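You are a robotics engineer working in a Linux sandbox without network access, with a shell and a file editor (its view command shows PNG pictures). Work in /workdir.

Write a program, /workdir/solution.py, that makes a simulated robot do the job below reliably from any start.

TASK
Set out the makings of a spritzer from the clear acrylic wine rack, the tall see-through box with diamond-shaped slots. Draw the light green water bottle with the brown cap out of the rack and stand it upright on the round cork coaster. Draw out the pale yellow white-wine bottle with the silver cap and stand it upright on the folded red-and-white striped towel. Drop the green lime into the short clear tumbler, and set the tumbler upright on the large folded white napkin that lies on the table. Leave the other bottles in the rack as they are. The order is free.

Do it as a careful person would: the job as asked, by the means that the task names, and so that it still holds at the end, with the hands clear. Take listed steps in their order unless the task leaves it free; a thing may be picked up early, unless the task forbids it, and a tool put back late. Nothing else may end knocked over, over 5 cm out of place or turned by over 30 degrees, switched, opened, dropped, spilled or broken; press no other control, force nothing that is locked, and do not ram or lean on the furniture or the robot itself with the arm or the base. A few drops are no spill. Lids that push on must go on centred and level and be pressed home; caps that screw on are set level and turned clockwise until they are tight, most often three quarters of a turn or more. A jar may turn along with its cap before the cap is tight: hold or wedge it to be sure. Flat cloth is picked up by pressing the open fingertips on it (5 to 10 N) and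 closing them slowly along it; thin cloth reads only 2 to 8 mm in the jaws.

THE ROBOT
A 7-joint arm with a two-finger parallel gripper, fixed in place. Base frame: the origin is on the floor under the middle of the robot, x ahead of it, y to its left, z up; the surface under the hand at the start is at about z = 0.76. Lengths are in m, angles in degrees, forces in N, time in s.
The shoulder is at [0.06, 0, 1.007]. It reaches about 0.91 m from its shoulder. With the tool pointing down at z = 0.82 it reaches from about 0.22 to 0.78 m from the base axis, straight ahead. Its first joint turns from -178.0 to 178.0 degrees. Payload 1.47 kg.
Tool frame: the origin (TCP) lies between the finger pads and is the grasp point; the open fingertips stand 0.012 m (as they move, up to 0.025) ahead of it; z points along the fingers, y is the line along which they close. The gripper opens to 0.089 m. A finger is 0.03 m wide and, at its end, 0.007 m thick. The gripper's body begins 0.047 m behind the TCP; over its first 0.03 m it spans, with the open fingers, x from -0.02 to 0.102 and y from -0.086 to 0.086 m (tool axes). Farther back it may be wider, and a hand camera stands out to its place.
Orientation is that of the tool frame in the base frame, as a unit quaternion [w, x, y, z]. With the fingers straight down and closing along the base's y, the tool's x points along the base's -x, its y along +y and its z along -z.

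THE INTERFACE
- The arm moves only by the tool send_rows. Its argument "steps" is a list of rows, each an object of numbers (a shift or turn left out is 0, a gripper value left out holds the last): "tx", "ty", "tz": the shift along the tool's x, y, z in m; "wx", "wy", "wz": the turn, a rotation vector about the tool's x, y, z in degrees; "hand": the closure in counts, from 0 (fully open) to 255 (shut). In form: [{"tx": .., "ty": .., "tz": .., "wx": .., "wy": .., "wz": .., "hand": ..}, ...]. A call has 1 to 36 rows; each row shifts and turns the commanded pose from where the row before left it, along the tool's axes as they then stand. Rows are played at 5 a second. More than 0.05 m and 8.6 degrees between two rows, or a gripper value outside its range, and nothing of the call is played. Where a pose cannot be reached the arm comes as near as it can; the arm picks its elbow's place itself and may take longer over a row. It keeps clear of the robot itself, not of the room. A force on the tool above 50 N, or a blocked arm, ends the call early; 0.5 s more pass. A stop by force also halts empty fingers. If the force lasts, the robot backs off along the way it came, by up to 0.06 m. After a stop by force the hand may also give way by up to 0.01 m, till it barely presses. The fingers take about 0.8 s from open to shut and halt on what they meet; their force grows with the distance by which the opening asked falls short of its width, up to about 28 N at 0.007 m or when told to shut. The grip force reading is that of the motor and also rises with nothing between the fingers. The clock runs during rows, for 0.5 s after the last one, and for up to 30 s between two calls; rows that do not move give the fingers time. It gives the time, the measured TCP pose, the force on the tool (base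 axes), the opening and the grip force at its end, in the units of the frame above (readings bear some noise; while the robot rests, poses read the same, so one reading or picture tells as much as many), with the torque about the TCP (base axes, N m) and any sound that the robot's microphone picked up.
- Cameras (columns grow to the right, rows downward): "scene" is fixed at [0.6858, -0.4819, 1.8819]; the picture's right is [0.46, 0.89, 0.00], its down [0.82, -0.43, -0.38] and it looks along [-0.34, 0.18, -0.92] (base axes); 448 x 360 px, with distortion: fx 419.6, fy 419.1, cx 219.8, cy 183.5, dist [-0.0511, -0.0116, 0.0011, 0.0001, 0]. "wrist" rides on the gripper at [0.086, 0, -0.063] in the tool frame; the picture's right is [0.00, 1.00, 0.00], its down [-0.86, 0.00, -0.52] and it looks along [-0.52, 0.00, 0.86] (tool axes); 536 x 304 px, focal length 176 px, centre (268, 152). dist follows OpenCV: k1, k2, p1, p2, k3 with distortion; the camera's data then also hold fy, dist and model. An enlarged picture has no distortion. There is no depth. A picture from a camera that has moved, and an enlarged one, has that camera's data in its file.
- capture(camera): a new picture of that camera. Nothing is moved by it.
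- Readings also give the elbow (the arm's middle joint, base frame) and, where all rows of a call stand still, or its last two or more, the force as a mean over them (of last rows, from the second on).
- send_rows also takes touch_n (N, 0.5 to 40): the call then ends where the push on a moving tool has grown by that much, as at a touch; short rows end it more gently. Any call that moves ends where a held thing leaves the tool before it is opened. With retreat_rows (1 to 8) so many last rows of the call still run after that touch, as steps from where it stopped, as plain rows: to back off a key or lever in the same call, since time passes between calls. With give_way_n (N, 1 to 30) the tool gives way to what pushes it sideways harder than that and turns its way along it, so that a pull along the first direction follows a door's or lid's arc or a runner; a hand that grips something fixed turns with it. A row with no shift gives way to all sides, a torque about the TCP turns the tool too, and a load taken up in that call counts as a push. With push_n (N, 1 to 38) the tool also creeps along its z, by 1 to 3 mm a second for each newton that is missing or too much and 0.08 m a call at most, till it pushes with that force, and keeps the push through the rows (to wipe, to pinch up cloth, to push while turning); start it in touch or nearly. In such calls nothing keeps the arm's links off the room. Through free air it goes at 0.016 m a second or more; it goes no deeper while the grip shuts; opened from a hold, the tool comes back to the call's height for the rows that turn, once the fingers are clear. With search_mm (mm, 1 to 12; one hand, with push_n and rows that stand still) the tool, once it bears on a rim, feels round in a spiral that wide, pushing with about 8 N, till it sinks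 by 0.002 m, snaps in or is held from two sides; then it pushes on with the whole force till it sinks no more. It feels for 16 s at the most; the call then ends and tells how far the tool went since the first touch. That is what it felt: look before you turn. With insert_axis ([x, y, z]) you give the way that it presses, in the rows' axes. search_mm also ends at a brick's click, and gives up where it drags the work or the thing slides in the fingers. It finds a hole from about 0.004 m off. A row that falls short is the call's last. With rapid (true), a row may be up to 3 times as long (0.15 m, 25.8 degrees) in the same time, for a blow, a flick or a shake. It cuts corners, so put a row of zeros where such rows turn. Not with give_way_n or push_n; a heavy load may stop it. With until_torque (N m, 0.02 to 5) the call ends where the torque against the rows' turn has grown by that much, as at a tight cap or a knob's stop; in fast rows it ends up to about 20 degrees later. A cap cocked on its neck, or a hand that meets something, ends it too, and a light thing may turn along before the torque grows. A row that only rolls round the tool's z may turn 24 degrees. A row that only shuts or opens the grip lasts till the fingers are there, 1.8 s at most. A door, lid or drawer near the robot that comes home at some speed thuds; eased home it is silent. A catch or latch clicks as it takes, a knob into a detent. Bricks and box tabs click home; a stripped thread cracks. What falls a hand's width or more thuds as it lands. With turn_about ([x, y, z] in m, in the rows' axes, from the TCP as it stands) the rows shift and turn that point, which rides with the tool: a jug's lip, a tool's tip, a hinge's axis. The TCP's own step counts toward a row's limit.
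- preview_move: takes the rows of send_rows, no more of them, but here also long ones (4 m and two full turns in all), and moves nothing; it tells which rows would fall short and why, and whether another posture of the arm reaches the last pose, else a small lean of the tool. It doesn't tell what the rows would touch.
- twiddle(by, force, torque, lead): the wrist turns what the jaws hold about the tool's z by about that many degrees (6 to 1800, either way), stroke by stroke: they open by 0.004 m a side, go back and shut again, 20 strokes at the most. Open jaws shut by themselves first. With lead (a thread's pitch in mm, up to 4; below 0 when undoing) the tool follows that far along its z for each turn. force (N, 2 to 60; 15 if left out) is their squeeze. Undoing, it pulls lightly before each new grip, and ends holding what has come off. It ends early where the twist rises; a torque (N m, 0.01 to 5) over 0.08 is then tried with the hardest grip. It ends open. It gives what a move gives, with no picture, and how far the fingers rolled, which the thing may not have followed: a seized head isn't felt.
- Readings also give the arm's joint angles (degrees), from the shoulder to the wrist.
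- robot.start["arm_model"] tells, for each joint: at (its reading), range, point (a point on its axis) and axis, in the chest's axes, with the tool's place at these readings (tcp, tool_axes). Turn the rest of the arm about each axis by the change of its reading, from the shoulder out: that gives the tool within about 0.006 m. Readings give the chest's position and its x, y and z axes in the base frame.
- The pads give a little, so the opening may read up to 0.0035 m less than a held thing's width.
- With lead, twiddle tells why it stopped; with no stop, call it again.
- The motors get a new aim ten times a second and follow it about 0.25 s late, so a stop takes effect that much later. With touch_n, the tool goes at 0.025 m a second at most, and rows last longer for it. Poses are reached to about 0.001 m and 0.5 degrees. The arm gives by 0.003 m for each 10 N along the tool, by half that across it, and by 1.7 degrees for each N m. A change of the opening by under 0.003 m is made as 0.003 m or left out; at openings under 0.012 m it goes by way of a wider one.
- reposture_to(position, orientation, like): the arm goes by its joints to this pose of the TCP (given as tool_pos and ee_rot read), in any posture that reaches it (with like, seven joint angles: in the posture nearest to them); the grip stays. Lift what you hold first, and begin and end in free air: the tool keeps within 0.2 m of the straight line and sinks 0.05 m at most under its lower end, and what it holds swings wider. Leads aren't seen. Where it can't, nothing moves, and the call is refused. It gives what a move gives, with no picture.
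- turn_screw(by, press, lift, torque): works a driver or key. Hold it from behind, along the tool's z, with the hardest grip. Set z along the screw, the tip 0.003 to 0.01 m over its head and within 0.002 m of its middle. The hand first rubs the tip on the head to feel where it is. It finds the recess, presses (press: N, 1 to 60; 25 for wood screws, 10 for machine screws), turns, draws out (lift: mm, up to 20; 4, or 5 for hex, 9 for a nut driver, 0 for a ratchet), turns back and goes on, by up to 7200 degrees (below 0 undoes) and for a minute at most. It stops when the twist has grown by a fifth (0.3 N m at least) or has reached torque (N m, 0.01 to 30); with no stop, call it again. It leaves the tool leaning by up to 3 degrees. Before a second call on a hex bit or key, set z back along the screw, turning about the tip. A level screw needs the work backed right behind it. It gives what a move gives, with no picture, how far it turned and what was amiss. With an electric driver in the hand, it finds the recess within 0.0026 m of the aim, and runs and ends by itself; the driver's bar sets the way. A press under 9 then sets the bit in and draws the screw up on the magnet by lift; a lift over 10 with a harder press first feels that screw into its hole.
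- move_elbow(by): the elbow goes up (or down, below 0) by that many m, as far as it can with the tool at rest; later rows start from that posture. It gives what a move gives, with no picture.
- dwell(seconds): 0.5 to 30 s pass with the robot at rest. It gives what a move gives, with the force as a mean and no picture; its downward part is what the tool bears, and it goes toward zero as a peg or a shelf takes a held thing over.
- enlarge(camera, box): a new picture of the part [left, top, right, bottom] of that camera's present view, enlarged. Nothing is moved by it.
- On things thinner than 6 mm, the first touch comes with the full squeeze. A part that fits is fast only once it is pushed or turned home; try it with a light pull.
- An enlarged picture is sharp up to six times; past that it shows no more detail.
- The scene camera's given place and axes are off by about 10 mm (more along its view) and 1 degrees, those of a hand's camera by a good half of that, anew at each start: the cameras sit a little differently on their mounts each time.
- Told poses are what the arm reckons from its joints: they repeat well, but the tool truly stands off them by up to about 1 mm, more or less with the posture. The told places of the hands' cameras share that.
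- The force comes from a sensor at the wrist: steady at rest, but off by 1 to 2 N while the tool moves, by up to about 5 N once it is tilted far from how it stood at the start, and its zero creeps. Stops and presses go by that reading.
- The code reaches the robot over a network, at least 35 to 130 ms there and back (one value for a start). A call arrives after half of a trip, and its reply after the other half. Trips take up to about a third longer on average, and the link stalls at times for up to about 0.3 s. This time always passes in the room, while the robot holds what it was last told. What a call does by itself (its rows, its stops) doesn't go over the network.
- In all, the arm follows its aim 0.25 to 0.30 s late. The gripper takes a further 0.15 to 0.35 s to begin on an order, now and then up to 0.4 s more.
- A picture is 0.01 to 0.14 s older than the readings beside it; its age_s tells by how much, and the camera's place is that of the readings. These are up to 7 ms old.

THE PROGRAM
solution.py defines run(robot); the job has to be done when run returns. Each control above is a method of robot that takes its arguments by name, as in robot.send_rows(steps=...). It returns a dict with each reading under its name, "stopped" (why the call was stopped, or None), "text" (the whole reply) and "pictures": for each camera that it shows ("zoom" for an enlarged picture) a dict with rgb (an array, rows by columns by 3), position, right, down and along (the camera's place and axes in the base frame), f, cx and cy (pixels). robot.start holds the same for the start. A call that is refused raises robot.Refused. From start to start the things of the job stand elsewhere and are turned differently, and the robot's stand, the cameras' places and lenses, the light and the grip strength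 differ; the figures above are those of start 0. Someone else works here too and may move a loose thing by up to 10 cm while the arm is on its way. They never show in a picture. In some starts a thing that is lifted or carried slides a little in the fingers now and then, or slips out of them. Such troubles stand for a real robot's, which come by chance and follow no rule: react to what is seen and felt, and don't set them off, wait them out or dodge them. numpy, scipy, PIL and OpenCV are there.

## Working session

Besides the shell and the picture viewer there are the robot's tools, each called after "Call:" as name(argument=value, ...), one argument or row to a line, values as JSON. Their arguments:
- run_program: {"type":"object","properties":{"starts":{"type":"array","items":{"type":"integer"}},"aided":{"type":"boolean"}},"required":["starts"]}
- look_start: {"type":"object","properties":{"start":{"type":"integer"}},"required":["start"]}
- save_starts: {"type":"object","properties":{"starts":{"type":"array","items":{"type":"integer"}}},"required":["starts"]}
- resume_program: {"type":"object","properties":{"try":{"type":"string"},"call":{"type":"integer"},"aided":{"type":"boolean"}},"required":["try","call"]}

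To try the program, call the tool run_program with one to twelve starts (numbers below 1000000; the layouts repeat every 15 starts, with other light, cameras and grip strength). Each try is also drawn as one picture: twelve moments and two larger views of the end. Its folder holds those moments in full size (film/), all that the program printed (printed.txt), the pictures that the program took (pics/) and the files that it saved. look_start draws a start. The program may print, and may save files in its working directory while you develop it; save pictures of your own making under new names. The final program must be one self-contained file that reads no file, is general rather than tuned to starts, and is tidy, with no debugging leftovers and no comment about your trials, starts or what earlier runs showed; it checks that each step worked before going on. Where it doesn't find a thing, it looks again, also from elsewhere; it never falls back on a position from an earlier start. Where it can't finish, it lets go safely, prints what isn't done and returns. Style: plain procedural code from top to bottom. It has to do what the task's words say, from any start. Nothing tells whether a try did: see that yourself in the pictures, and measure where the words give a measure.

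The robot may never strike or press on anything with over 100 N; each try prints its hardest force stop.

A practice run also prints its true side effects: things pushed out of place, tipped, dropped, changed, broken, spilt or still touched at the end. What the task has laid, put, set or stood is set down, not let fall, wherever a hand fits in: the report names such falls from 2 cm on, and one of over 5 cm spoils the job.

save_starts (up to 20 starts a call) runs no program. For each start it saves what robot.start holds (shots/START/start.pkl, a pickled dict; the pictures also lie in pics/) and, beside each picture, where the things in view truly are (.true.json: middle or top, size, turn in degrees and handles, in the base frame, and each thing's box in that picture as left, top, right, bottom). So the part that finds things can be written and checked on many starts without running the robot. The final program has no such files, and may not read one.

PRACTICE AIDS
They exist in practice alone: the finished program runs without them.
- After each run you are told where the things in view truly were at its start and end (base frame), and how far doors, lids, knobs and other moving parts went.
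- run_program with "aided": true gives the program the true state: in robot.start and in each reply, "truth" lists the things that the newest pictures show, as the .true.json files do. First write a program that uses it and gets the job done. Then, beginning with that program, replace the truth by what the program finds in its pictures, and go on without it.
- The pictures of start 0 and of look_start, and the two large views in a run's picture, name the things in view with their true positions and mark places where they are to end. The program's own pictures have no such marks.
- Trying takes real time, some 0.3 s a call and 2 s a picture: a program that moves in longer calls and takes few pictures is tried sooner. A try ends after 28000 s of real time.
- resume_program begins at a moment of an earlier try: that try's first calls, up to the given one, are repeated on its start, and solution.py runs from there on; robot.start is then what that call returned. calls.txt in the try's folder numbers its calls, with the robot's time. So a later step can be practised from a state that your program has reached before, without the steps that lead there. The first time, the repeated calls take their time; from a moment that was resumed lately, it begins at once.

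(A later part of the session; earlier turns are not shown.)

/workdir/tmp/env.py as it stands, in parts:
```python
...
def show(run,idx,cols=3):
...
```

```bash
cd /workdir; cat src/p3_see.py src/p4_look.py
```

```text
# ---------------------------------------------------------------- pictures

def ramp(value, low, high):
    return np.clip((value - low) / (high - low), 0, 1)


def blur(image, width):
    return cv2.GaussianBlur(image, (0, 0), width)


def disc(size):
    return cv2.getStructuringElement(cv2.MORPH_ELLIPSE, (size, size))


def as_view(job, picture):
    """A picture of the hand camera, with the camera's corrected place."""
    axes = np.column_stack([picture["right"], picture["down"], picture["along"]])
    return {"f": picture["f"], "centre": np.array([picture["cx"], picture["cy"]]),
            "eye": picture["position"] + axes @ job["mount"][:3],
            "axes": axes @ Rotation.from_rotvec(job["mount"][3:]).as_matrix()}


def project(view, points):
    local = (points - view["eye"]) @ view["axes"]
    return local[..., :2] / np.maximum(local[..., 2:], 1e-3) * view["f"] + view["centre"]


def rays(view, pixels):
    local = (pixels - view["centre"]) / view["f"]
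    return unit(np.concatenate([local, np.ones_like(local[..., :1])], -1) @ view["axes"].T)


def fingertip_pixels(pictures):
    """The tips of the open fingers, which stay dark in all pictures while the room moves past."""
    grey = blur(np.float32(np.max([picture["rgb"][..., 1] for picture in pictures], 0)), 0.7)
    fine = cv2.resize(grey, None, fx=4, fy=4, interpolation=cv2.INTER_CUBIC)
    tips = []
    for column, row in ((172, 240), (364, 240)):
        around = grey[row - 70:row + 10, column - 30:column + 30]
        labels = ndimage.label(fine < 0.55 * np.percentile(around, 5) + 0.45 * np.percentile(around, 70))[0]
        finger = np.bincount(labels[4 * row - 40:4 * row + 40, 4 * column - 40:4 * column + 40].ravel())[1:].argmax()
        rows, columns = np.nonzero(labels == finger + 1)
        top = rows < rows.min() + 16
        tips.append([columns[top].mean(), rows[top].mean()])
    return (np.array(tips) - 1.5) / 4


def calibrate(job, pictures, marks):
    """Find how far the camera sits off its told place and axes.

    The fingertips have to show where they are, and each of the marks, which are flat things that
    were already found, has to lie at one place in all pictures."""
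    tips, sightings = fingertip_pixels(pictures), []
    for picture in pictures if marks else []:
        view = read(job, picture)
        for index, name in enumerate(marks):
            score, found = find_outline(job, name, [view], job["seen"][name]["at"], 0.02)
            if score > 0.6:
                top = found["at"] + UP * THINGS[name]["height"]
                sightings.append((picture, index, top[2], project(view, top)))

    def misfit(values):
        job["mount"], places = values[:6], values[6:].reshape(-1, 2)
        errors = [values[:6] / 0.008]
        for picture in pictures:
            position, axes = picture["tool"]
            errors.append((project(as_view(job, picture), position + FINGERTIPS @ axes.T) - tips).ravel())
        for picture, index, height, pixel in sightings:
            errors.append((project(as_view(job, picture), np.r_[places[index], height]) - pixel) / 0.3)
        return np.concatenate(errors)

    guess = np.concatenate([job["mount"]] + [job["seen"][name]["at"][:2] for name in marks])
    job["mount"] = least_squares(misfit, guess, loss="soft_l1", x_scale=0.01).x[:6]


def clear_part(job, view, tool):
    """The part of a view that neither the fingers nor a bottle nor the held lime hide."""
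    (position, axes), gap = tool, job["reply"]["gripper_width"] / 2
    hidden = np.zeros((PICTURE[1] // 4, PICTURE[0] // 4), np.uint8)
    hidden[-5:] = 1
    tip = 0.026 - 0.28 * gap
    profile = (gap - 0.003, tip), (gap + 0.01, tip), (gap - 0.005, -0.047), (gap + 0.032, -0.047)
    for side in (1, -1):
        finger = np.array([(x, side * y, z) for x in (-0.017, 0.017) for y, z in profile])
        cv2.fillConvexPoly(hidden, cv2.convexHull(np.int32(project(view, position + finger @ axes.T) / 4)), 1)
    balls = [(position + axes[:, 2] * 0.01, 0.032)] if job["held"] == "lime" else []
    for name in set(BOTTLES) & set(job["seen"]):
        top, along = job["seen"][name]["at"], job["seen"][name]["along"]
        if name == job["held"]:
            top, along = position + UP * 0.04, -UP
        balls += [(top + along * depth, np.interp(depth, (0.05, 0.13), (0.02, 0.042)))
                  for depth in np.linspace(0.01, THINGS[name]["height"] - 0.03, 14)]
    sight = rays(view, np.dstack(np.indices(hidden.shape)[::-1]) * 4 + 1.5)
    for centre, radius in balls:
        offset = centre - view["eye"]
        hidden |= sight @ offset > np.sqrt(max(offset @ offset - radius ** 2, 0))
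    return cv2.resize(np.float32(1 - hidden), PICTURE)


def read(job, picture):
    """A view with its tones: redness, blueness and lightness, all of them 0 for the table."""
    view = as_view(job, picture)
    red, green, blue = np.moveaxis(np.log((picture["rgb"] + 4.0) / (job["table colour"] + 4)), -1, 0)
    view["tone"] = np.float32(np.dstack([red - green, blue - green, green]))
    view["clear"] = clear_part(job, view, picture["tool"])
    return view


def square_grid(centre, axes, half, step):
    """Points (rows, columns, 3) round a centre, with the columns along the first of the axes."""
    ticks = np.arange(-round(half / step), round(half / step) + 1) * step
    return centre + ticks[None, :, None] * axes[:, 0] + ticks[:, None, None] * axes[:, 1]


def sample(view, points):
    """The three tones at the points, and whether the points are in sight."""
    pixels = np.clip(project(view, points), -9, 9999).astype(np.float32)
    tone = cv2.remap(view["tone"], pixels, None, cv2.INTER_LINEAR, borderMode=cv2.BORDER_REPLICATE)
    return tone.transpose(2, 0, 1), cv2.remap(view["clear"], pixels, None, cv2.INTER_LINEAR)


def slope(image):
    """The gradient as a complex number."""
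    return (cv2.Sobel(image, -1, 1, 0) + 1j * cv2.Sobel(image, -1, 0, 1)) / 8


def saturated(field, level):
    return field / np.sqrt(np.abs(field) ** 2 + level ** 2)


def correlate(field, points, weights):
    """For each place, the weighted mean of a field at the points (complex, in pixels) round it."""
    size = int(np.abs(points).max()) + 2
    kernel = np.zeros((2 * size + 1, 2 * size + 1), complex)
    left, top = np.floor(points.real).astype(int), np.floor(points.imag).astype(int)
    for column, row in ((left, top), (left + 1, top), (left, top + 1), (left + 1, top + 1)):
        share = (1 - np.abs(points.real - column)) * (1 - np.abs(points.imag - row))
        np.add.at(kernel, (size + row, size + column), share * weights / len(points))
    parts = [(field.real, kernel.real)] + [(field.imag, kernel.imag)] * np.iscomplexobj(field)
    return sum(cv2.filter2D(np.float32(a), -1, np.float32(b), borderType=cv2.BORDER_CONSTANT) for a, b in parts)


def summit(scores):
    """The highest of the scores and its index on each axis, refined to a fraction."""
    index = np.array(np.unravel_index(scores.argmax(), scores.shape))
    padded, fine = np.pad(scores, 1, mode="edge"), index.astype(float)
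    for axis, step in enumerate(np.eye(scores.ndim, dtype=int)):
        before, best, after = (padded[tuple(index + 1 + side * step)] for side in (-1, 0, 1))
        fine[axis] += 0.5 * (after - before) / max(2 * best - before - after, 1e-9)
    return scores.max(), fine


def point_at(grid, row, column):
    return grid[0, 0] + row * (grid[1, 0] - grid[0, 0]) + column * (grid[0, 1] - grid[0, 0])


# ---------------------------------------------------------------- finding things

def outline_field(job, name, tone):
    """Evidence of a thing's outline in a top view: along the outward normal for an edge, and at
    twice the normal's angle for the tumbler's rim, which is a thin dark line."""
    red, blue, light = tone
    if name == "tumbler":
        ridge = cv2.morphologyEx(blur(light, 0.5), cv2.MORPH_BLACKHAT, disc(5))
        first = slope(blur(ridge, 0.8))
        bend = slope(np.float32(first.real)) + 1j * slope(np.float32(first.imag))
        plain = cv2.erode(np.uint8((red < 0.3) & (blue > -0.2)), disc(3))
        return -saturated(bend, 0.008) * ramp(ridge, 0.01, 0.04) * plain
    if name == "towel":
        inside = 2 * blur(cv2.morphologyEx(ramp(red, 0.2, 0.6), cv2.MORPH_CLOSE, disc(13)), 3)
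    elif name == "coaster":
        inside = ramp(-blue, 0.04, 0.3) * ramp(red, -0.15, -0.05) * ramp(-blue, 0.75, 0.55)
    else:
        inside = light / np.clip(np.log(255 / job["table colour"][1]), 0.2, 0.4)
    return -saturated(slope(blur(inside, 1.2)), 0.08)


def outline(name, angle):
    """Points of a thing's outline in m and their outward normals, both as complex numbers."""
    radius = THINGS[name]["radius"]
    if name in ("towel", "napkin"):
        normals = np.repeat(np.exp(1j * (angle + np.arange(4) * np.pi / 2)), 80)
        return radius * normals * (1 + 1j * np.tile(np.linspace(-0.92, 0.92, 80), 4)), normals
    normals = np.exp(1j * np.linspace(0, 2 * np.pi, 240, endpoint=False))
    return (radius - 0.001 if name == "tumbler" else radius) * normals, normals


def on_table(job, points):
    """Whether the points lie over the free part of the table, in front of the rack."""
    into, left = np.moveaxis(((points - job["rack"][0]) @ job["rack"][1])[..., :2], -1, 0)
    return (-0.6 < into) & (into < -0.05) & (-0.45 < left) & (left < 0.6)


def find_outline(job, name, views, centre, reach):
    """Where a flat thing or the tumbler fits the views best, within reach of the centre."""
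    step, height = 0.002, THINGS[name]["height"] * UP
    grid = square_grid(centre + height, np.eye(3), reach + 1.5 * THINGS[name]["radius"], step)
    field = sight = 0
    for view in views:
        tone, clear = sample(view, grid)
        field, sight = field + outline_field(job, name, tone) * clear, sight + clear
    field, sight = field / np.maximum(sight, 1), np.minimum(sight, 1)
    angles = rad(np.arange(0, 90, 3.0) if name in ("towel", "napkin") else [0.0])
    scores = []
    for angle in angles:
        points, normals = outline(name, angle)
        fit = correlate(field, points / step, normals ** (2 if name == "tumbler" else 1))
        scores.append(fit / (0.25 + 0.75 * correlate(sight, points / step, 1)))
    allowed = on_table(job, grid) & (apart(grid, centre) < reach)
    scores = np.array(scores) * allowed
    score, (turned, row, column) = summit(scores)
    DBG.update(scores=scores.max(0), grid=grid, field=field, sight=sight)
    return score, {"at": point_at(grid, row, column) - height, "angle": rad(3 * turned)}


def find_lime(job, name, views, centre, reach):
    """The lime: a green patch whose outline fits an ellipsoid on the table, within reach of the centre."""
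    half_axes = np.array([0.0295, 0.024, 0.023])
    grid = square_grid(centre + UP * half_axes[2], np.eye(3), reach + 0.05, 0.003)
    green = sight = 0
    for view in views:
        tone, clear = sample(view, grid)
        green, sight = green + lime_green(tone) * clear, sight + clear
    green = np.float32(green / np.maximum(sight, 1))
    ring = np.exp(1j * np.linspace(0, 2 * np.pi, 60)) / 0.003
    scores = correlate(green, 0.015 * ring, 1) - 1.5 * correlate(green, 0.05 * ring, 1)
    allowed = on_table(job, grid) & (apart(grid, centre) < reach)
    score, index = summit(scores * allowed)
    DBG.update(scores=scores * allowed, grid=grid)
    middle = point_at(grid, *index)
    eyes, edges = [], []
    for view in views:
        column, row = np.round(project(view, middle)).astype(int)
        patch = np.uint8(blur(lime_green(view["tone"].transpose(2, 0, 1)), 0.7) > 0.5)
        for contour in cv2.findContours(patch, cv2.RETR_EXTERNAL, cv2.CHAIN_APPROX_NONE)[0]:
            if len(contour) > 12 and cv2.pointPolygonTest(contour, (int(column), int(row)), False) > 0:
                pixels = contour[:, 0] + 0.5 * unit(contour[:, 0] - contour[:, 0].mean(0))
                edges.append(rays(view, pixels))
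                eyes.append(np.tile(view["eye"], (len(pixels), 1)))
    if not edges:
        return 0, None

    def misfit(pose):
        scale = turn(UP, pose[2]) / half_axes
        offset = (np.vstack(eyes) - [pose[0], pose[1], middle[2]]) @ scale
        return np.linalg.norm(np.cross(offset, unit(np.vstack(edges) @ scale)), axis=1) - 1

    fit = min((least_squares(misfit, [*middle[:2], angle], loss="cauchy", f_scale=0.08, x_scale=[1, 1, 100])
               for angle in (0, 1, 2)), key=lambda fit: fit.cost)
    DBG.update(res=np.median(np.abs(fit.fun)))
    return score * ramp(np.median(np.abs(fit.fun)), 0.25, 0.12), {"at": np.r_[fit.x[:2], centre[2]], "angle": fit.x[2]}


def lime_green(tone):
    return ramp(-tone[1], 0.2, 0.6) * ramp(-tone[0], -0.06, 0.04)


def find_cap(views, top, along, reach, depths):
    """Where the round top of a cap fits all the views: within reach sideways, and at one of the depths."""
    across = unit(np.cross(along, views[0]["axes"][:, 1]))
    axes, step = np.column_stack([across, np.cross(along, across)]), 0.0007
    normals = np.exp(1j * np.linspace(0, 2 * np.pi, 200, endpoint=False))
    ring = normals * np.tile([0.0138, 0.0154], 100) / step
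    grid, scores = square_grid(top, axes, reach + 0.022, step), []
    for depth in depths:
        field = 0
        for view in views:
            red, blue, light = sample(view, grid + along * depth)[0]
            field = field + saturated(sum(slope(blur(image, 1)) ** 2 for image in (2 * red, blue, light)), 0.02 ** 2)
        scores.append(correlate(field / len(views), ring, normals ** 2))
    scores = np.array(scores) * (np.linalg.norm(grid - top, axis=-1) < reach)
    DBG.update(scores=scores.max(0), grid=grid, prof=scores.max((1, 2)), field=field)
    score, (depth, row, column) = summit(scores)
    return score, {"at": point_at(grid, row, column) + along * np.interp(depth, range(len(depths)), depths), "along": along}


def find_water_bottle(job, view):
    """The green bottle with the brown cap in the rack's top row, seen from above."""
    step, ahead = 0.002, job["arm"]["ahead"]
    grid = square_grid(ahead * 0.8 + UP * SLOT_HEIGHT, np.eye(3), 0.5, step)
    (red, blue, light), clear = sample(view, grid)
    green = ramp(-red, 0.08, 0.3) * ramp(-blue, 0.15, 0.45) * clear
    brown = ramp(red, 0.08, 0.25) * ramp(-light, 0.1, 0.4) * clear
    cream = ramp(-blue, 0.03, 0.12) * ramp(np.abs(red), 0.2, 0.1) * clear
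    share = np.linspace(0, 1, 30)
    flank, circle = 0.06 + 0.08 * share + 1j * (0.018 + 0.021 * share), np.exp(2j * np.pi * share)
    pattern = [(green, np.concatenate([flank.real + 1j * side * flank.imag for side in (-0.6, 0, 0.6)]), 0.45),
               (green, np.r_[flank + 0.012j, flank.conj() - 0.012j], -0.45),
               (brown, 0.012 * circle + 0.01, 0.35), (brown, 0.026 * circle + 0.01, -0.2),
               (cream, 0.009 * circle + 0.035, 0.2)]
    angles = azimuth(ahead) + rad(np.arange(-30, 31, 3.0))
    scores = np.array([sum(correlate(image, points * np.exp(1j * angle) / step, weight)
                           for image, points, weight in pattern) for angle in angles])
    score, (turned, row, column) = summit(scores)
    DBG.update(scores=scores.max(0), grid=grid)
    return score, {"at": point_at(grid, row, column), "along": heading(angles[0] + rad(3 * turned))}


def yellowness(view, top, along):
    """How yellow the body of a bottle with its cap at top looks."""
    (red, blue, _), _ = sample(view, square_grid(top + along * 0.12, np.eye(3), 0.02, 0.002))
    return np.mean(ramp(-blue, 0.03, 0.15) * ramp(np.abs(red), 0.25, 0.12))


# ---------------------------------------------------------------- looking

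def take_picture(job):
    picture = job["robot"].capture(camera="wrist")["pictures"]["wrist"]
    return dict(picture, tool=measured_pose(job["reply"]))


def pictures_from(job, poses):
    """Visit each of the poses that the arm can get to, and take a picture there."""
    for pose in poses:
        if go(job, pose):
            yield take_picture(job)


def vantages(job, places):
    """Tool poses from (azimuth off the rack, distance, height over the table, heading, pitch)."""
    ahead = azimuth(job["arm"]["ahead"])
    return [(heading(ahead + rad(off)) * distance + UP * (TABLE + height), tool_axes(ahead + rad(facing), rad(pitch)))
            for off, distance, height, facing, pitch in places]


def ground(job, point):
    """The point at the level of what lies on the table there."""
    for name in ("towel", "napkin", "coaster"):
        if name in job["seen"] and apart(point, job["seen"][name]["at"]) < THINGS[name]["radius"]:
            return np.r_[point[:2], TABLE + THINGS[name]["height"]]
    return np.r_[point[:2], TABLE]


def locate(job, name, views, reach):
    """Look for a thing within reach of where it was last seen, and note its place if it shows."""
    last = job["seen"].get(name)
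    if name in BOTTLES:
        racked = last["along"][2] > -0.5
        top = last["at"] if racked else ground(job, last["at"]) + UP * THINGS[name]["height"]
        score, found = find_cap(views, top, last["along"], min(reach, 0.03 if racked else 0.06), [0.0])
    else:
        middle = job["rack"][0] - job["rack"][1][:, 0] * 0.3 if last is None else last["at"]
        centre = np.r_[middle[:2], TABLE]
        if name in ("tumbler", "lime") and last:
            centre = ground(job, middle) + UP * 0.012 * (name == "lime" and in_place(job, name))
        score, found = (find_lime if name == "lime" else find_outline)(job, name, views, centre, reach)
    seen_log(job, name, score, found, views)
    if score > THINGS[name]["sure"]:
        job["seen"][name] = found
    return score > THINGS[name]["sure"]


def look_again(job, name, reach=0.13):
    return locate(job, name, [read(job, take_picture(job))], reach)


def search(job, name):
    """Look for a thing from one place after another."""
    for picture in pictures_from(job, vantages(job, TABLE_VIEWS + SEARCH_VIEWS)):
        views = [read(job, picture)]
        if locate(job, name, views, 0.13 if name in job["seen"] else 0.7) or locate(job, name, views, 0.9):
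            return
    raise Setback(f"the {name} is nowhere to be seen")


def in_sight(job, pose, name):
    """The share of a thing's outline that the camera would see with the tool at a pose."""
    (position, axes), told = pose, job["robot"].start["pictures"]["wrist"]
    origin, turned = measured_pose(job["robot"].start)
    moved = {key: axes @ turned.T @ told[key] for key in ("right", "down", "along")}
    view = as_view(job, dict(told, position=position + axes @ turned.T @ (told["position"] - origin), **moved))
    rim = outline(name, job["seen"][name]["angle"])[0][None]
    points = job["seen"][name]["at"] + np.dstack([rim.real, rim.imag, np.full(rim.shape, THINGS[name]["height"])])
    return cv2.remap(clear_part(job, view, pose), np.float32(project(view, points)), None, cv2.INTER_LINEAR).mean()


def set_rack(job, caps, into):
    """Note the two bottles' caps and the rack's frame."""
    job["seen"].update({name: {"at": caps[name], "along": into} for name in BOTTLES})
    face = np.mean([caps[name] + into * THINGS[name]["out"] for name in BOTTLES], 0)
    job["rack"] = face, np.column_stack([into, np.cross(UP, into), UP])


def find_rack(job, pictures):
    """Find the water bottle from above, and the wine bottle in the slot beside it."""
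    for picture in pictures:
        view = read(job, picture)
        score, water = find_water_bottle(job, view)
        into = water["along"]
        beside = [water["at"] + into * (THINGS[WATER]["out"] - THINGS[WINE]["out"]) + np.cross(UP, into) * offset
                  for offset in (SLOT_PITCH, -SLOT_PITCH)]
        yellow = [yellowness(view, top, into) for top in beside]
        log('rack', score, yellow, water)
        if score > 0.45 and max(yellow) > 0.25:
            return set_rack(job, {WATER: water["at"], WINE: beside[np.argmax(yellow)]}, into)
    raise Setback("the two bottles don't show in the rack")


def measure_rack(job):
    """Measure both caps from the front left and right; the line between them gives the rack's turn."""
    face, (into, left, _) = job["rack"][0], job["rack"][1].T
    for distance, height, pitch in ((0.29, 0.03, 15), (0.26, 0.07, 25), (0.33, 0.02, 25)):
        poses = [(face - into * distance + left * 0.12 * side + UP * height,
                  tool_axes(azimuth(into) - rad(15) * side, rad(pitch))) for side in (1, -1)]
        views = [read(job, picture) for picture in pictures_from(job, poses)]
        if len(views) < 2:
            continue
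        fits = {name: find_cap(views, job["seen"][name]["at"], into, 0.025, np.linspace(-0.03, 0.03, 31))
                for name in BOTTLES}
        caps = {name: found["at"] for name, (_, found) in fits.items()}
        across = caps[WINE] - caps[WATER] + into * (THINGS[WINE]["out"] - THINGS[WATER]["out"])
        for name in BOTTLES: seen_log(job, name, *fits[name], views)
        if min(score for score, _ in fits.values()) > 0.4 and abs(np.linalg.norm(across) - SLOT_PITCH) < 0.006:
            return set_rack(job, caps, heading(azimuth(np.cross(across * (across @ left), UP))))
    raise Setback("the bottles' caps can't be measured")


def survey(job):
    """Calibrate the camera and find the rack, its two bottles and the things on the table."""
    pictures = list(pictures_from(job, vantages(job, TABLE_VIEWS + RACK_VIEWS[:1])))
    if len(pictures) < 2:
        raise Setback("the arm can't get a view of the table")
    job["table colour"] = np.median([picture["rgb"][60:180] for picture in pictures[:-1]], axis=(0, 1, 2))
    calibrate(job, pictures, [])
    find_rack(job, chain(pictures[-1:], pictures_from(job, vantages(job, RACK_VIEWS[1:]))))
    views = [read(job, picture) for picture in pictures[:-1]]
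    calibrate(job, pictures, [name for name in ("coaster", "napkin") if locate(job, name, views, 0.7)])
    views = [read(job, picture) for picture in pictures[:-1]]
    missing = [name for name in ("coaster", "napkin", "towel", "tumbler", "lime")
               if not locate(job, name, views, 0.03 if name in job["seen"] else 0.7)]
    for name in missing:
        search(job, name)
    measure_rack(job)


def in_place(job, name):
    """Whether a thing was last seen upright on or in its goal."""
    goal = THINGS[name]["goal"]
    if name not in job["seen"] or goal not in job["seen"]:
        return False
    upright = name not in BOTTLES or job["seen"][name]["along"][2] < -0.9
    return upright and apart(job["seen"][name]["at"], job["seen"][goal]["at"]) < THINGS[goal]["within"]


def inspect(job):
    """Look over the table once more. A mat that a thing stands on may be too well hidden to show."""
    views = [read(job, picture) for picture in pictures_from(job, vantages(job, TABLE_VIEWS))]
    for name in list(job["seen"]) if views else []:
        if name in BOTTLES and job["seen"][name]["along"][2] > -0.5:
            continue
        if not locate(job, name, views, 0.13) and "goal" in THINGS[name]:
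            search(job, name)
```

```bash
cd /workdir; cat src/p4_plan.py src/p5_steps.py src/dbg.py; cat tmp/env.py
```

```text
# ---------------------------------------------------------------- the room

def bottle_shape(name, top, along):
    """Obstacles for a bottle with the top of its cap at top and its foot in the direction along."""
    bottle, across = THINGS[name], unit(np.cross(along, UP + [0.01, 0, 0]))
    frame = top, np.column_stack([along, across, np.cross(along, across)])
    return [box(frame, (0.01, 0, 0), (0.1, 0, 0), 0.018),
            box(frame, (0.125, 0, 0), (bottle["height"] - 0.02, 0, 0), bottle["radius"])]


def room_obstacles(job, *leave_out):
    """What the arm has to keep clear of, as far as it is known by now.

    The rack's frame has its origin on the rack's face, midway between the two bottles' slots, and
    its axes point into the rack, to the left and up."""
    if "rack" not in job:
        return [box((job["arm"]["ahead"] * 0.65, turn(UP, azimuth(job["arm"]["ahead"]))), (0, -1, 0), (1, 1, 2))]
    rack, low_slot = job["rack"], -SLOT_PITCH / 2
    obstacles = [box(rack, (0, -1, -1), (1, 1, 1)),                          # rack
                 box(rack, (-0.03, -1, -1), (1, 1, -0.28)),                  # books under it
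                 box(rack, (-0.095, 0.2, -1), (1, 1, 1)),                    # shelf
                 box(rack, (-0.225, 0.36, -1), (-0.185, 0.46, -0.345)),      # brush
                 box(rack, (-0.135, -1, -1), (1, -0.3, -0.13)),              # wine glasses
                 box(rack, (-0.22, -1, -1), (1, -0.45, -0.33)),              # tray
                 box(rack, (-0.097, low_slot, -0.149), (0, low_slot, -0.149), 0.018),
                 box(rack, (-0.078, 0, -0.228), (0, 0, -0.228), 0.018)]      # other bottles
    for name, seen in job["seen"].items():
        if name in leave_out:
            continue
        if name in BOTTLES:
            obstacles += bottle_shape(name, seen["at"], seen["along"])
        elif name in ("tumbler", "lime"):
            obstacles.append(column(seen["at"], THINGS[name]["height"], THINGS[name]["radius"]))
    return obstacles


def free_spot(job, name):
    """Where a thing's foot is to go: the middle of its goal, or a little off it if that is tight."""
    thing, goal = THINGS[name], THINGS[name]["goal"]
    middle = job["seen"][goal]["at"] + UP * THINGS[goal]["height"]
    if name == "lime":
        return job["seen"][goal]["at"] + UP * 0.084
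    shifts = np.array([heading(a) * r for r in (0, 0.5, 1) for a in rad(np.arange(0, 360, 30))])
    spots = middle + shifts * THINGS[goal]["leeway"]
    obstacles = room_obstacles(job, name, "lime")
    if goal != "coaster":
        obstacles.append(column(job["seen"]["coaster"]["at"], 0.3, 0.08))
    if goal != "towel":
        towel = job["seen"]["towel"]
        obstacles.append(box((towel["at"], turn(UP, towel["angle"])), (-0.06, -0.06, 0), (0.06, 0.06, 0.1)))
    heights = np.linspace(0.03, thing["height"] * 0.6 + 0.02, 5)
    gaps = gaps_to(obstacles, spots[:, None] + heights[:, None] * UP, thing["radius"])
    return spots[np.argmax(np.minimum(gaps, 0.03) - 0.3 * np.linalg.norm(spots - middle, axis=1))]


# ---------------------------------------------------------------- grips
# A grip tells the tool's "pose" on the thing, the pose "ready" before it, the direction "inward"
# of the last stretch, the "lift" that follows, the balls of the loaded "hand", the TCP's place
# "over" the thing's foot once it is upright, and a "merit" from 0 to 1.

def neck_grip(name, top, along, beside, slant):
    """The tool's pose at a bottle's neck, slanted toward beside, with the camera behind the cap."""
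    z = along * np.cos(slant) + beside * np.sin(slant)
    x = beside * np.cos(slant) - along * np.sin(slant)
    return top + along * NECK_GRIP - z * 0.003, np.column_stack([x, np.cross(z, x), z])


def draw_path(job, name, side, slant):
    """Poses that draw a bottle out of its slot and swing it upright.

    The jaws can't bear a level bottle by its neck. So the foot slides along the slot while the
    neck rises as far as the slot allows, and it leaves the rack only when the bottle is steep."""
    length, radius, top = THINGS[name]["height"], THINGS[name]["radius"], job["seen"][name]["at"]
    into, left = job["rack"][1].T[:2]
    out = (job["rack"][0] - top) @ into
    face = top + into * out - UP * radius * np.sqrt(2)
    depths = np.minimum([length - out, 0.165, 0.1, 0.06, 0.04, 0.03, 0.02, 0.012], length - out)
    tilts = rad([0, 3, 10, 18.5, 26.5, 32.5, 39, 45])
    path = []
    for share in np.linspace(0, 7, 25)[1:]:
        depth, tilt = np.interp(share, range(8), depths), np.interp(share, range(8), tilts)
        foot = face + into * depth + UP * (radius * np.sqrt(1 + np.cos(tilt) ** 2) + 0.003)
        along = into * np.cos(tilt) - UP * np.sin(tilt)
        position, axes = neck_grip(name, foot - along * length, along, side * left, slant)
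        path.append((position, turn(left, -rad(3.5) * min(1, tilt / rad(35))) @ axes))
    position, axes = path[-1]
    for share in np.linspace(0, 1, 17)[1:]:
        path.append((position - into * 0.19 * share - UP * 0.09 * share ** 2,
                     turn(left, rad(48.5) * share) @ axes))
    return path


def bottle_grips(job, name):
    """Grips on a bottle's neck: from either side if it lies in the rack, from all round if it stands."""
    bottle, top, along = THINGS[name], job["seen"][name]["at"], job["seen"][name]["along"]
    standing, grips = along[2] < -0.9, []
    options = [(rad(a), 38, 1) for a in range(0, 360, 30)] if standing else \
        [(side, slant, merit) for slant, merit in ((38, 1), (38, 0.99), (33, 0.7), (44, 0.6)) for side in (1, -1)]
    for side, slant, merit in options:
        beside = heading(side) if standing else side * np.cross(UP, along)
        pose = neck_grip(name, top, along, beside, rad(slant))
        body = np.linspace(0.14, bottle["height"] - 0.025, 4)[:, None] - NECK_GRIP
        grips.append({"pose": pose, "ready": (pose[0] - along * 0.1 - beside * 0.015, pose[1]), "inward": along,
                      "lift": line(pose, raised(pose, HOVER)) if standing else draw_path(job, name, side, rad(slant)),
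                      "hand": np.vstack([HAND, np.hstack([body * (along @ pose[1]), [[bottle["radius"]]] * 4])]),
                      "over": bottle["height"] - NECK_GRIP, "merit": merit})
    return grips


def tumbler_grips(job, name):
    """Grips across the tumbler just under its rim."""
    foot, grips = job["seen"][name]["at"], []
    for pitch, merit in ((70, 1), (88, 0.9), (55, 0.85), (42, 0.6)):
        for swing in (0, 25, -25, 50, -50, 80, -80):
            axes = tool_axes(azimuth(foot) + rad(swing), rad(pitch))
            pose = foot + UP * 0.073, axes
            grips.append({"pose": pose, "ready": backed_off(pose, 0.11), "inward": axes[:, 2],
                          "lift": line(pose, raised(pose, HOVER + 0.005)),
                          "hand": np.vstack([HAND, [*(-0.03 * UP @ axes), 0.048]]),
                          "over": 0.073, "merit": merit * (1 - abs(swing) / 400)})
    return grips


def lime_grips(job, name):
    """Fingertip grips on the lime, best across its short axis."""
    foot, angle, grips = job["seen"][name]["at"], job["seen"][name]["angle"], []
    for pitch, merit in ((90, 1), (72, 0.95), (55, 0.85), (40, 0.7)):
        for skew in rad(np.arange(0, 360, 22.5)):
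            axes = tool_axes(angle + skew, rad(pitch))
            pose = foot + UP * 0.025 - axes[:, 2] * 0.01, axes
            grips.append({"pose": pose, "ready": backed_off(pose, 0.12), "inward": axes[:, 2],
                          "lift": line(pose, raised(backed_off(pose, 0.03), 0.045 - 0.03 * np.sin(rad(pitch)))),
                          "hand": np.vstack([HAND, (0, 0, 0.01, 0.03)]),
                          "over": 0.034, "merit": merit * (1 - 0.6 * abs(np.sin(skew)))})
    return grips


def possible_grips(job, name):
    return (bottle_grips if name in BOTTLES else tumbler_grips if name == "tumbler" else lime_grips)(job, name)


# ---------------------------------------------------------------- planning

def go(job, pose):
    """Take the empty hand to a pose by a free way. Returns whether there is one."""
    for _ in range(3):
        job["seed"] += 1
        ways = routes(job["arm"], job["q"], pose, room_obstacles(job), OPEN_HAND, job["seed"])[0]
        if ways:
            travel(job, ways[0])
            return True
    return False


def carry_path(job, start, position, tilt, swing, bulge, arch):
    """Poses round the shoulder from start to position. The way sinks late or rises just in time.

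    The tool turns by the rotation vector tilt, and about the vertical by swing. bulge widens the
    arc and arch lifts it. The last three may be arrays of one length: one path for each."""
    swing, bulge, arch = (np.asarray(value)[..., None] for value in (swing, bulge, arch))
    centre = job["arm"]["point"][0] * [1, 1, 0]
    first, last = start[0] - centre, position - centre
    sweep, path = wrap(azimuth(last) - azimuth(first)), []
    for time in np.linspace(0, 1, 31)[1:]:
        share = (time + time * time * (3 - 2 * time)) / 2
        radius = np.hypot(*first[:2]) * (1 - share) + np.hypot(*last[:2]) * share + bulge * np.sin(np.pi * share)
        level = share ** 2 if last[2] < first[2] else ramp((1 - share) * apart(first, last), 0.24, 0.12)
        height = first[2] + (last[2] - first[2]) * level + arch * min(1, 10 * share, 10 - 10 * share)
        spin = Rotation.from_rotvec(swing * UP * share) * Rotation.from_rotvec(tilt * share)
        path.append((centre + heading(azimuth(first) + sweep * share) * radius + UP * height, spin.as_matrix() @ start[1]))
    return path


def plan_carry(job, name, grip, q, start):
    """How well each of the postures q can carry a thing from start to its goal and let go of it.

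    Also returns the best path for each, which ends a little above the goal. With the lime, the
    tool ends pointing straight down."""
    arm, obstacles = job["arm"], room_obstacles(job, name, THINGS[name]["goal"])
    end = free_spot(job, name) + UP * grip["over"]
    tilt = Rotation.align_vectors([-UP], [start[1][:, 2]])[0].as_rotvec() * (name == "lime")
    options = [(swing, *detour) for swing in rad(np.arange(-180, 181, 20))
               for detour in ((0, 0), (-0.12, 0), (0.1, 0), (0, 0.05))]
    swing, bulge, arch = np.tile(options, (len(q), 1)).T
    path = carry_path(job, start, end + UP * HOVER, tilt, swing, bulge, arch)
    axes = path[-1][1]
    down = [(end + UP * HOVER * share, axes) for share in (0.5, 0)]
    away = [(end - axes[:, :, 2] * distance, axes) for distance in (0, 0.025, 0.05, 0.075)]
    q, carried = follow(arm, np.repeat(q, len(options), 0), path + down, obstacles, grip["hand"])
    grade = np.minimum(carried, follow(arm, q, away, obstacles, OPEN_HAND)[1])
    grade = (grade * (1 - 0.05 * np.abs(swing) - 0.5 * np.abs(bulge) - 6 * arch)).reshape(-1, len(options))
    return grade.max(1), [carry_path(job, start, end + UP * HOVER, tilt, *options[i]) for i in grade.argmax(1)]


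def plan_fetch(job, name):
    """Choose the grip, and the way to it, with which a thing's whole journey goes best."""
    arm, obstacles = job["arm"], room_obstacles(job, name)
    grips = possible_grips(job, name)
    promise = []
    for grip in grips:
        q = postures(arm, grip["pose"], tries=24)
        promise.append(grip["merit"] * follow(arm, q, [grip["pose"]], obstacles, OPEN_HAND)[1].max() if len(q) else 0)
    best = 0, None, None
    for index in np.argsort(promise)[::-1][:12]:
        grip = grips[index]
        if best[0] >= min(0.6, promise[index]):
            break
        job["seed"] += 1
        ways, q, grade = routes(arm, job["q"], grip["ready"], room_obstacles(job), OPEN_HAND, job["seed"])
        if not ways:
            continue
        q, reached = follow(arm, q, line(grip["ready"], grip["pose"]), obstacles, OPEN_HAND)
        q, lifted = follow(arm, q, grip["lift"], obstacles, HAND)
        grade = np.minimum(np.minimum(reached, lifted), 1.3 * grade)
        keep = [i for i in np.argsort(-grade)[:6] if grade[i] * grip["merit"] > best[0]]
        if keep:
            carried = plan_carry(job, name, grip, q[keep], grip["lift"][-1])[0]
            values = np.minimum(grade[keep], carried) * grip["merit"]
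            if values.max() > best[0]:
                best = values.max(), grip, ways[keep[values.argmax()]]
    if best[0] <= 0:
        raise Setback(f"the arm has no way to take the {name} to the {THINGS[name]['goal']}")
    log('plan', name, '%.2f' % best[0], [i for i,g in enumerate(grips) if g is best[1]], 'promise %.2f' % max(promise), 'seed', job['seed'])
    return best[1:]


# ---------------------------------------------------------------- handling

def same_grip(job, name, chosen):
    """The chosen grip, for the place where the thing was seen last."""
    return min(possible_grips(job, name), key=lambda grip: np.linalg.norm(grip["pose"][1] - chosen["pose"][1]))


def stays(job, name, within):
    """Look at a thing again, and tell whether it still is where it was."""
    last = job["seen"][name]["at"]
    return look_again(job, name) and np.linalg.norm(job["seen"][name]["at"] - last) < within


def approach(job, name):
    """Bring the open hand close before a thing, following it if it is moved. Returns the grip."""
    for _ in range(5):
        planned = job["seen"][name]["at"]
        grip, way = plan_fetch(job, name)
        travel(job, way)
        if not look_again(job, name):
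            search(job, name)
        elif np.linalg.norm(job["seen"][name]["at"] - planned) < 0.015:
            grip = same_grip(job, name, grip)
            move(job, (grip["pose"][0] - grip["inward"] * 0.075, grip["pose"][1]))
            if stays(job, name, 0.006):
                return same_grip(job, name, grip)
            move(job, grip["ready"])
            look_again(job, name)
    raise Setback(f"the {name} doesn't stay where it is seen")


def pick_up(job, name):
    """Grip a thing and lift it or draw it out. Returns the grip."""
    grip = approach(job, name)
    before = grip["pose"][0] - grip["inward"] * 0.065, grip["pose"][1]
    touched = run_path(job, [before] + line(before, grip["pose"], 0.005), touch_n=4)
    narrowest, widest = THINGS[name]["width"]
    peek(job, name)
    if touched and np.linalg.norm(job["pose"][0] - grip["pose"][0]) > 0.005 \
            or not narrowest < set_jaws(job, SHUT) < widest:
        set_jaws(job, OPEN)
        move(job, before)
        move(job, grip["ready"])
        look_again(job, name)
        raise Setback(f"the jaws missed the {name}")
    job["held"] = name
    carry_along(job, grip["lift"], 0.01, rad(2.5))
    return grip


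def bring(job, name, grip):
    """Carry the held thing to a little above its goal, with a look at the goal as late as it shows."""
    goal = THINGS[name]["goal"]
    for _ in range(4):
        grades, (path,) = plan_carry(job, name, grip, job["q"][None], job["pose"])
        if grades[0] <= 0:
            raise Setback(f"the arm has no way to take the {name} to the {goal}")
        sight = np.array([in_sight(job, pose, goal) for pose in path])
        last = np.flatnonzero(sight >= min(0.65, sight.max()))[-1]
        log('carry', grades, last, sight[::3], sight[last])
        carry_along(job, path[:last + 1])
        planned = job["seen"][goal]["at"]
        if not look_again(job, goal) and sight[last] > 0.6:
            carry_along(job, [raised(job["pose"], 0.06)])
            if not look_again(job, goal):
                raise Setback(f"the {goal} is gone")
        elif apart(job["seen"][goal]["at"], planned) < 0.012:
            end = free_spot(job, name) + UP * (grip["over"] + HOVER), path[-1][1]
            return carry_along(job, path[last + 1:-1] + [end])
    raise Setback(f"the {goal} doesn't stay where it is seen")


def set_down(job, depth):
    """Lower the held thing till it stands, hand its weight over, let go and back off."""
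    name = job["held"]
    hanging, lowest = rest(job), raised(job["pose"], -depth)
    while job["pose"][0][2] > lowest[0][2] + 0.002 and move(job, lowest, 0.003, touch_n=3):
        for _ in range(8):
            pressed = rest(job) - hanging
            if pressed > THINGS[name]["weight"]:
                return let_go(job)
            move(job, raised(job["pose"], -0.0012 - 0.00015 * (THINGS[name]["weight"] - pressed)))
    raise Setback(f"the {name} met nothing to stand on")


def let_go(job):
    """Open and back off. A bottle is first loosened, and followed down if its cap hangs on a pad."""
    name, standing = job["held"], job["reply"]["contact_force"][2]
    position, axes = job["pose"]
    if name in BOTTLES:
        loosen(job, 0.008)
        for _ in range(3):
            if job["reply"]["contact_force"][2] < standing - 4:
                move(job, raised(job["pose"], -0.004))
        job["seen"][name] = {"at": ground(job, position) + UP * THINGS[name]["height"], "along": -UP}
    else:
        if name == "tumbler" and in_place(job, "lime"):
            job["seen"]["lime"]["at"] = ground(job, position)
        job["seen"][name] = {"at": ground(job, position), "angle": 0.0}
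    set_jaws(job, OPEN)
    job["held"] = None
    move(job, backed_off(job["pose"], 0.08))


def drop_lime(job):
    """Lower the lime into the tumbler's mouth till the fingertips are just above the rim, and let it fall."""
    above = job["pose"]
    if move(job, raised(above, -HOVER), 0.004, touch_n=2.5):
        move(job, above)
        raise Setback("the lime met the tumbler's rim")
    loosen(job, 0.016)
    job["held"], job["seen"]["lime"] = None, dict(job["seen"]["tumbler"])
    move(job, raised(above, 0.04))
    set_jaws(job, OPEN)


def deliver(job, name):
    """Take a thing to its goal, and see that it is there."""
    bring(job, name, pick_up(job, name))
    if name == "lime":
        drop_lime(job)
    else:
        set_down(job, HOVER + 0.03)
    if not look_again(job, name):
        search(job, name)
    if not in_place(job, name):
        raise Setback(f"the {name} ended beside its place")


def free_hand(job):
    """After a setback, put down what is still held, open the jaws and rise."""
    if job["held"]:
        set_down(job, job["pose"][0][2] - TABLE - 0.02)
    set_jaws(job, OPEN)


def run(robot):
    job = {"robot": robot, "arm": arm_model(robot.start), "seen": {}, "held": None, "seed": 0, "mount": np.zeros(6)}
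    note(job, robot.start, measured_pose(robot.start))
    try:
        survey(job)
        for _ in range(3):
            for name in ORDER:
                for _ in range(3):
                    try:
                        if not in_place(job, name):
                            deliver(job, name)
                    except Setback as trouble:
                        print(f"Setback: {trouble}.")
                        free_hand(job)
            inspect(job)
            if all(in_place(job, name) for name in ORDER):
                break
    except Setback as trouble:
        print(f"Given up: {trouble}.")
    for name in ORDER:
        if not in_place(job, name):
            print(f"Not done: the {name} is not at the {THINGS[name]['goal']}.")


np.set_printoptions(precision=4, suppress=True, linewidth=220)
LOG=open('log.txt','w',buffering=1)
def log(*a): print(*a,file=LOG)
def trace(job, r):
    if 'tool_pos' not in r: return
    import inspect as I
    who = [f.function for f in I.stack()[2:5]]
    p, R = measured_pose(r)
    e = np.degrees(Rotation.from_matrix(R @ job['pose'][1].T).as_rotvec())
    log(f"T {'<'.join(who)[:34]:34s} t={r['time']} p={p} dp={((p-job['pose'][0])*1000).round(1)} dr={e.round(1)} F={r['contact_force']} T={r['wrist_torque']} w={r['gripper_width']} g={r['gripper_force']} q={[round(a) for a in r['joint angles']]} {r['stopped'] or ''} {r.get('sound') or ''}")

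import pickle
DATA=[];TRUE={}
TN={'tumbler':'tumbler','lime':'lime',WINE:'white wine bottle',WATER:'mineral water bottle','napkin':'folded napkin','towel':'folded tea towel','coaster':'coaster'}
def true_at(name):
    t=TRUE.get(TN[name])
    if t is None: return None
    c=np.array(t['centre'])
    if name in BOTTLES:
        l=0.1535 if name==WINE else 0.144
        return c-heading(rad(t['yaw']-90))*l-UP*0.002 if t['tilt']>45 else c+UP*l
    return np.r_[c[:2],t['foot_top_z'][0]]
def seen_log(job,name,score,found,views):
    t=true_at(name)
    log(f"S {name[:7]:7s} {score:.2f} n={len(views)} pic={len(DATA)-1}",None if not found else found['at'].round(3),'' if t is None or not found else 'err %s'%((found['at']-t)@job['rack'][1]*1000).round(0))
def take_picture(job):
    import inspect as I,copy
    r=job["robot"].capture(camera="wrist")
    for t in r.get('truth',[]): TRUE[t['name']]=t
    pic=dict(r["pictures"]["wrist"], tool=measured_pose(job["reply"]))
    DATA.append({'tag':'<'.join(f.function for f in I.stack()[1:4]),'pic':pic,'truth':dict(TRUE),'job':copy.deepcopy({k:v for k,v in job.items() if k not in('robot','reply')}),'reply':{k:job['reply'][k] for k in ('gripper_width','tool_pos','ee_rot')}})
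    return pic
def peek(job,name):
    if 'truth' in job['robot'].start: take_picture(job)
_run=run
def run(robot):
    for t in robot.start.get('truth',[]): TRUE[t['name']]=t
    try: _run(robot)
    finally: pickle.dump(DATA,open('data.pkl','wb'))
import sys,os
sys.path.insert(0,'/workdir/tmp')
from load import *
_src=''.join(open('/workdir/src/'+f).read() for f in ('p0_head.py','p1_arm.py','p2_move.py','p3_see.py','p4_look.py','p4_plan.py','p5_steps.py'))
open('/tmp/_all.py','w').write(_src)
exec(compile(_src,'/tmp/_all.py','exec'))
np.set_printoptions(precision=3,suppress=True,linewidth=200)
def log(*a): pass
def trace(*a): pass
LAST={}
def seen_log(job,name,score,found,views): LAST.update(score=score,found=found)
TN={'tumbler':'tumbler','lime':'lime',WINE:'white wine bottle',WATER:'mineral water bottle','napkin':'folded napkin','towel':'folded tea towel','coaster':'coaster'}
def setpose(job,d):
    x,y,z,w=Rotation.from_matrix(d['pose'][1]).as_quat()
    job['reply']={'tool_pos':d['pose'][0],'ee_rot':[w,x,y,z],'gripper_width':d['w']};job['pose']=d['pose'];job['held']=d['held']
def truth(d,name):
    t=d['truth'][TN[name]];c=np.array(t['centre'])
    if name in BOTTLES:
        l=0.1535 if name==WINE else 0.144
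        if t['tilt']>45:
            into=heading(rad(t['yaw']-90)); return {'at':c-into*l-UP*0.002,'along':into}
        return {'at':c+UP*l,'along':-UP}
    return {'at':np.r_[c[:2],t['foot_top_z'][0] if name=='tumbler' else TABLE],'angle':rad(t['yaw'])}
def set_truth(job,d):
    job['seen']={n:truth(d,n) for n in TN if TN[n] in d['truth']}
def second(at,r=0.03):
    s=DBG['scores'];g=DBG['grid'];return s[np.linalg.norm((g-at)[...,:2],axis=-1)>r].max()
def old_runs():
    R=runs()
    for D in R.values():
        for d in D: d['pic'].setdefault('tool',d['pose'])
    return R
def old_job(k): return pickle.load(open('/workdir/tmp/cal_%s.pkl'%k,'rb'))
def data(run): return pickle.load(open('/workdir/runs/%s/data.pkl'%run,'rb'))
def job_at(D,i):
    import copy
    j=copy.deepcopy(D[i]['job']);j['reply']=D[i]['reply'];return j
def show(run,idx,cols=3):
    D=data(run);ims=[]
    for i in idx:
        im=D[i]['pic']['rgb'].copy();j=job_at(D,i)
        if 'table colour' in j:
            v=read(j,D[i]['pic']);im[cv2.Canny(np.uint8((v['clear']>0.5)*255),50,100)>0]=(255,255,0)
        ims.append(im)
    mont(ims,cols,labels=['%d %s'%(i,D[i]['tag']) for i in idx])
```

```bash
cd /workdir; ls runs | tail -5; grep -v "^T " runs/020_start13/log.txt | cut -c1-200; cat runs/020_start13/printed.txt; cat tmp/load.py
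```

```text
019_start7
019_start8
019_start9
020_start13
020_start9
rack 0.7511945 [np.float32(0.74871314), np.float32(0.0)] {'at': array([ 0.5148, -0.5512,  1.127 ]), 'along': array([ 0.7427, -0.6696,  0.    ])}
S coaster 0.85 n=3 pic=3 [ 0.458 -0.512  0.76 ] err [-3.  8.  0.]
S napkin  0.88 n=3 pic=3 [ 0.389 -0.233  0.76 ] err [-1.  8.  0.]
S coaster 0.94 n=3 pic=3 [ 0.456 -0.518  0.76 ] err [-1.  2.  0.]
S napkin  0.93 n=3 pic=3 [ 0.386 -0.238  0.76 ] err [-1.  1.  0.]
S towel   0.90 n=3 pic=3 [ 0.241 -0.578  0.76 ] err [-1. 14.  0.]
S tumbler 0.78 n=3 pic=3 [ 0.515 -0.004  0.76 ] err [-1.  1.  0.]
S lime    0.99 n=3 pic=3 [ 0.755 -0.248  0.76 ] err [-2.  2.  0.]
S white-w 0.67 n=2 pic=5 [ 0.611 -0.436  1.13 ] err [-3.  0.  4.]
S water b 0.76 n=2 pic=5 [ 0.513 -0.552  1.127] err [2. 1. 1.]
plan tumbler 0.87 [0] promise 1.00 seed 7
S tumbler 0.88 n=1 pic=6 [ 0.516 -0.005  0.76 ] err [0. 1. 0.]
S tumbler 0.94 n=1 pic=7 [ 0.515 -0.005  0.76 ] err [0. 0. 0.]
carry [1.] 29 [0.452  0.4356 0.4365 0.5604 0.6591 0.7141 0.8142 0.8304 0.8454 0.806 ] 0.7959604
plan tumbler 0.88 [0] promise 1.00 seed 8
S tumbler 0.89 n=1 pic=9 [ 0.503 -0.064  0.76 ] err [ 0. -0.  0.]
plan tumbler 0.84 [0] promise 1.00 seed 9
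S tumbler 0.94 n=1 pic=10 [ 0.503 -0.064  0.76 ] err [0. 0. 0.]
S tumbler 0.95 n=1 pic=11 [ 0.503 -0.064  0.76 ] err [ 0. -0.  0.]
carry [1.] 29 [0.5137 0.5013 0.6255 0.7544 0.7687 0.8273 0.8464 0.8596 0.8557 0.8337] 0.833766
S napkin  0.77 n=1 pic=13 [ 0.386 -0.238  0.76 ] err [-1.  2.  0.]
S tumbler 0.85 n=1 pic=14 [ 0.386 -0.238  0.767] err [-0.  1.  1.]
plan lime 0.37 [56] promise 0.37 seed 10
S lime    1.00 n=1 pic=15 [ 0.755 -0.25   0.76 ] err [-1.  1.  0.]
S lime    1.00 n=1 pic=16 [ 0.755 -0.25   0.76 ] err [-1.  0.  0.]
carry [0.961] 29 [0.     0.     0.     0.     0.     0.2698 0.3424 0.2972 0.3444 0.5057] 0.62076265
S tumbler 0.78 n=1 pic=18 [ 0.387 -0.24   0.767] err [ 1. -0.  1.]
S lime    1.00 n=1 pic=19 [ 0.38  -0.235  0.779] err [-2.  2. 15.]
plan white-wine bottle 0.46 [2] promise 0.56 seed 13
S white-w 0.87 n=1 pic=20 [ 0.611 -0.436  1.126] err [-3.  0. -0.]
S white-w 0.76 n=1 pic=21 [ 0.611 -0.436  1.126] err [-3.  1. -0.]
carry [0.9651] 29 [0.     0.     0.     0.     0.     0.     0.     0.     0.0561 0.2348] 0.37973112
S towel   0.56 n=1 pic=23 [ 0.238 -0.587  0.76 ] err [3. 6. 0.]
S white-w 0.99 n=1 pic=24 [ 0.287 -0.563  1.082] err [26. 46.  6.]
plan white-wine bottle 1.00 [11] promise 1.00 seed 14
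S white-w 0.72 n=1 pic=25 [ 0.239 -0.577  1.082] err [0. 3. 6.]
plan white-wine bottle 1.00 [11] promise 1.00 seed 15
S white-w 0.86 n=1 pic=26 [ 0.238 -0.577  1.082] err [-1.  2.  6.]
S white-w 0.75 n=1 pic=27 [ 0.238 -0.578  1.082] err [1. 1. 6.]
carry [1.] 0 [0.4115 0.4104 0.4091 0.4076 0.4059 0.4042 0.4024 0.4008 0.3995 0.3983] 0.41149902
S towel   0.65 n=1 pic=29 [ 0.236 -0.591  0.76 ] err [4. 1. 0.]
carry [1.] 0 [0.4329 0.4301 0.4264 0.4218 0.4167 0.4116 0.4069 0.403  0.3999 0.3977] 0.4328801
S towel   0.66 n=1 pic=30 [ 0.237 -0.59   0.76 ] err [5. 3. 0.]
S white-w 0.93 n=1 pic=31 [ 0.289 -0.563  1.082] err [17. 56.  6.]
plan white-wine bottle 1.00 [11] promise 1.00 seed 16
S white-w 0.50 n=1 pic=32 [ 0.348 -0.554  1.082] err [ 54. 103.   6.]
plan white-wine bottle 1.00 [11] promise 1.00 seed 17
S white-w 0.48 n=1 pic=33 [ 0.326 -0.585  1.065] err [ 59.  65. -12.]
plan white-wine bottle 1.00 [11] promise 1.00 seed 18
S white-w 0.54 n=1 pic=34 [ 0.291 -0.623  1.065] err [ 60.  14. -12.]
plan white-wine bottle 1.00 [11] promise 1.00 seed 19
S white-w 0.63 n=1 pic=35 [ 0.24  -0.594  1.082] err [2. 0. 6.]
plan white-wine bottle 1.00 [11] promise 1.00 seed 20
S white-w 0.86 n=1 pic=36 [ 0.237 -0.592  1.082] err [-0. -0.  6.]
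S white-w 0.73 n=1 pic=37 [ 0.239 -0.593  1.082] err [1. 0. 6.]
carry [1.] 29 [0.3923 0.3926 0.393  0.3935 0.3941 0.3947 0.3952 0.3957 0.3963 0.3966] 0.39678717
S towel   0.64 n=1 pic=39 [ 0.237 -0.591  0.76 ] err [5. 2. 0.]
S white-w 0.94 n=1 pic=40 [ 0.287 -0.561  1.082] err [15. 58.  6.]
plan water bottle 0.90 [1] promise 1.00 seed 21
S water b 0.91 n=1 pic=41 [ 0.513 -0.553  1.125] err [ 2.  1. -1.]
S water b 0.86 n=1 pic=42 [ 0.513 -0.552  1.125] err [ 2.  1. -1.]
carry [0.8951] 11 [0.7776 0.7676 0.7686 0.733  0.6336 0.5759 0.5242 0.4622 0.3881 0.3132] 0.68134266
S coaster 0.79 n=1 pic=44 [ 0.458 -0.519  0.76 ] err [2. 3. 0.]
S water b 0.89 n=1 pic=45 [ 0.455 -0.527  1.05 ] err [-1.  1. -0.]
S white-w 0.29 n=3 pic=48 [ 0.241 -0.587  1.082] err [-1.  7.  6.]
S white-w 0.69 n=1 pic=49 [ 0.241 -0.587  1.082] err [-1.  7.  6.]
S water b 0.45 n=3 pic=49 [ 0.454 -0.524  1.05 ] err [-3.  2. -0.]
S coaster 0.83 n=3 pic=49 [ 0.455 -0.515  0.76 ] err [-3.  4.  0.]
S napkin  0.91 n=3 pic=49 [ 0.385 -0.238  0.76 ] err [-1.  2.  0.]
S towel   0.74 n=3 pic=49 [ 0.241 -0.575  0.76 ] err [-2. 17.  2.]
S tumbler 0.56 n=3 pic=49 [ 0.387 -0.238  0.767] err [-0.  1.  1.]
S lime    0.96 n=3 pic=49 [ 0.38  -0.235  0.779] err [-2.  2. 15.]
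Setback: the tumbler slipped out of the jaws.
Setback: the white-wine bottle ended beside its place.
Setback: the white-wine bottle ended beside its place.
Setback: the white-wine bottle ended beside its place.
import pickle,glob,sys,numpy as np,cv2
def runs(pat=('018_*','019_*')):
    out={}
    for p in pat:
        for f in sorted(glob.glob('/workdir/runs/%s/data.pkl'%p)):
            out[f.split('/')[-2]]=pickle.load(open(f,'rb'))
    return out
def mont(ims,cols,name='/workdir/tmp/m.png',labels=None):
    ims=[np.clip(i,0,255).astype(np.uint8) for i in ims]
    ims=[np.dstack([i]*3) if i.ndim==2 else i for i in ims]
    H=max(i.shape[0] for i in ims);W=max(i.shape[1] for i in ims);out=[]
    for k,i in enumerate(ims):
        o=np.zeros((H,W,3),np.uint8);o[:i.shape[0],:i.shape[1]]=i
        if labels: cv2.putText(o,str(labels[k]),(3,12),0,0.42,(255,255,0),1)
        out.append(o)
    while len(out)%cols: out.append(out[0]*0)
    cv2.imwrite(name,np.vstack([np.hstack(out[i:i+cols]) for i in range(0,len(out),cols)])[...,::-1])
```

```bash
cd /workdir/tmp; cat > a1.py <<'E'
from env import *
show('020_start13',[24,25,27,31,46,47,48,45,49])
E
python a1.py
```

```text
(no output)
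```

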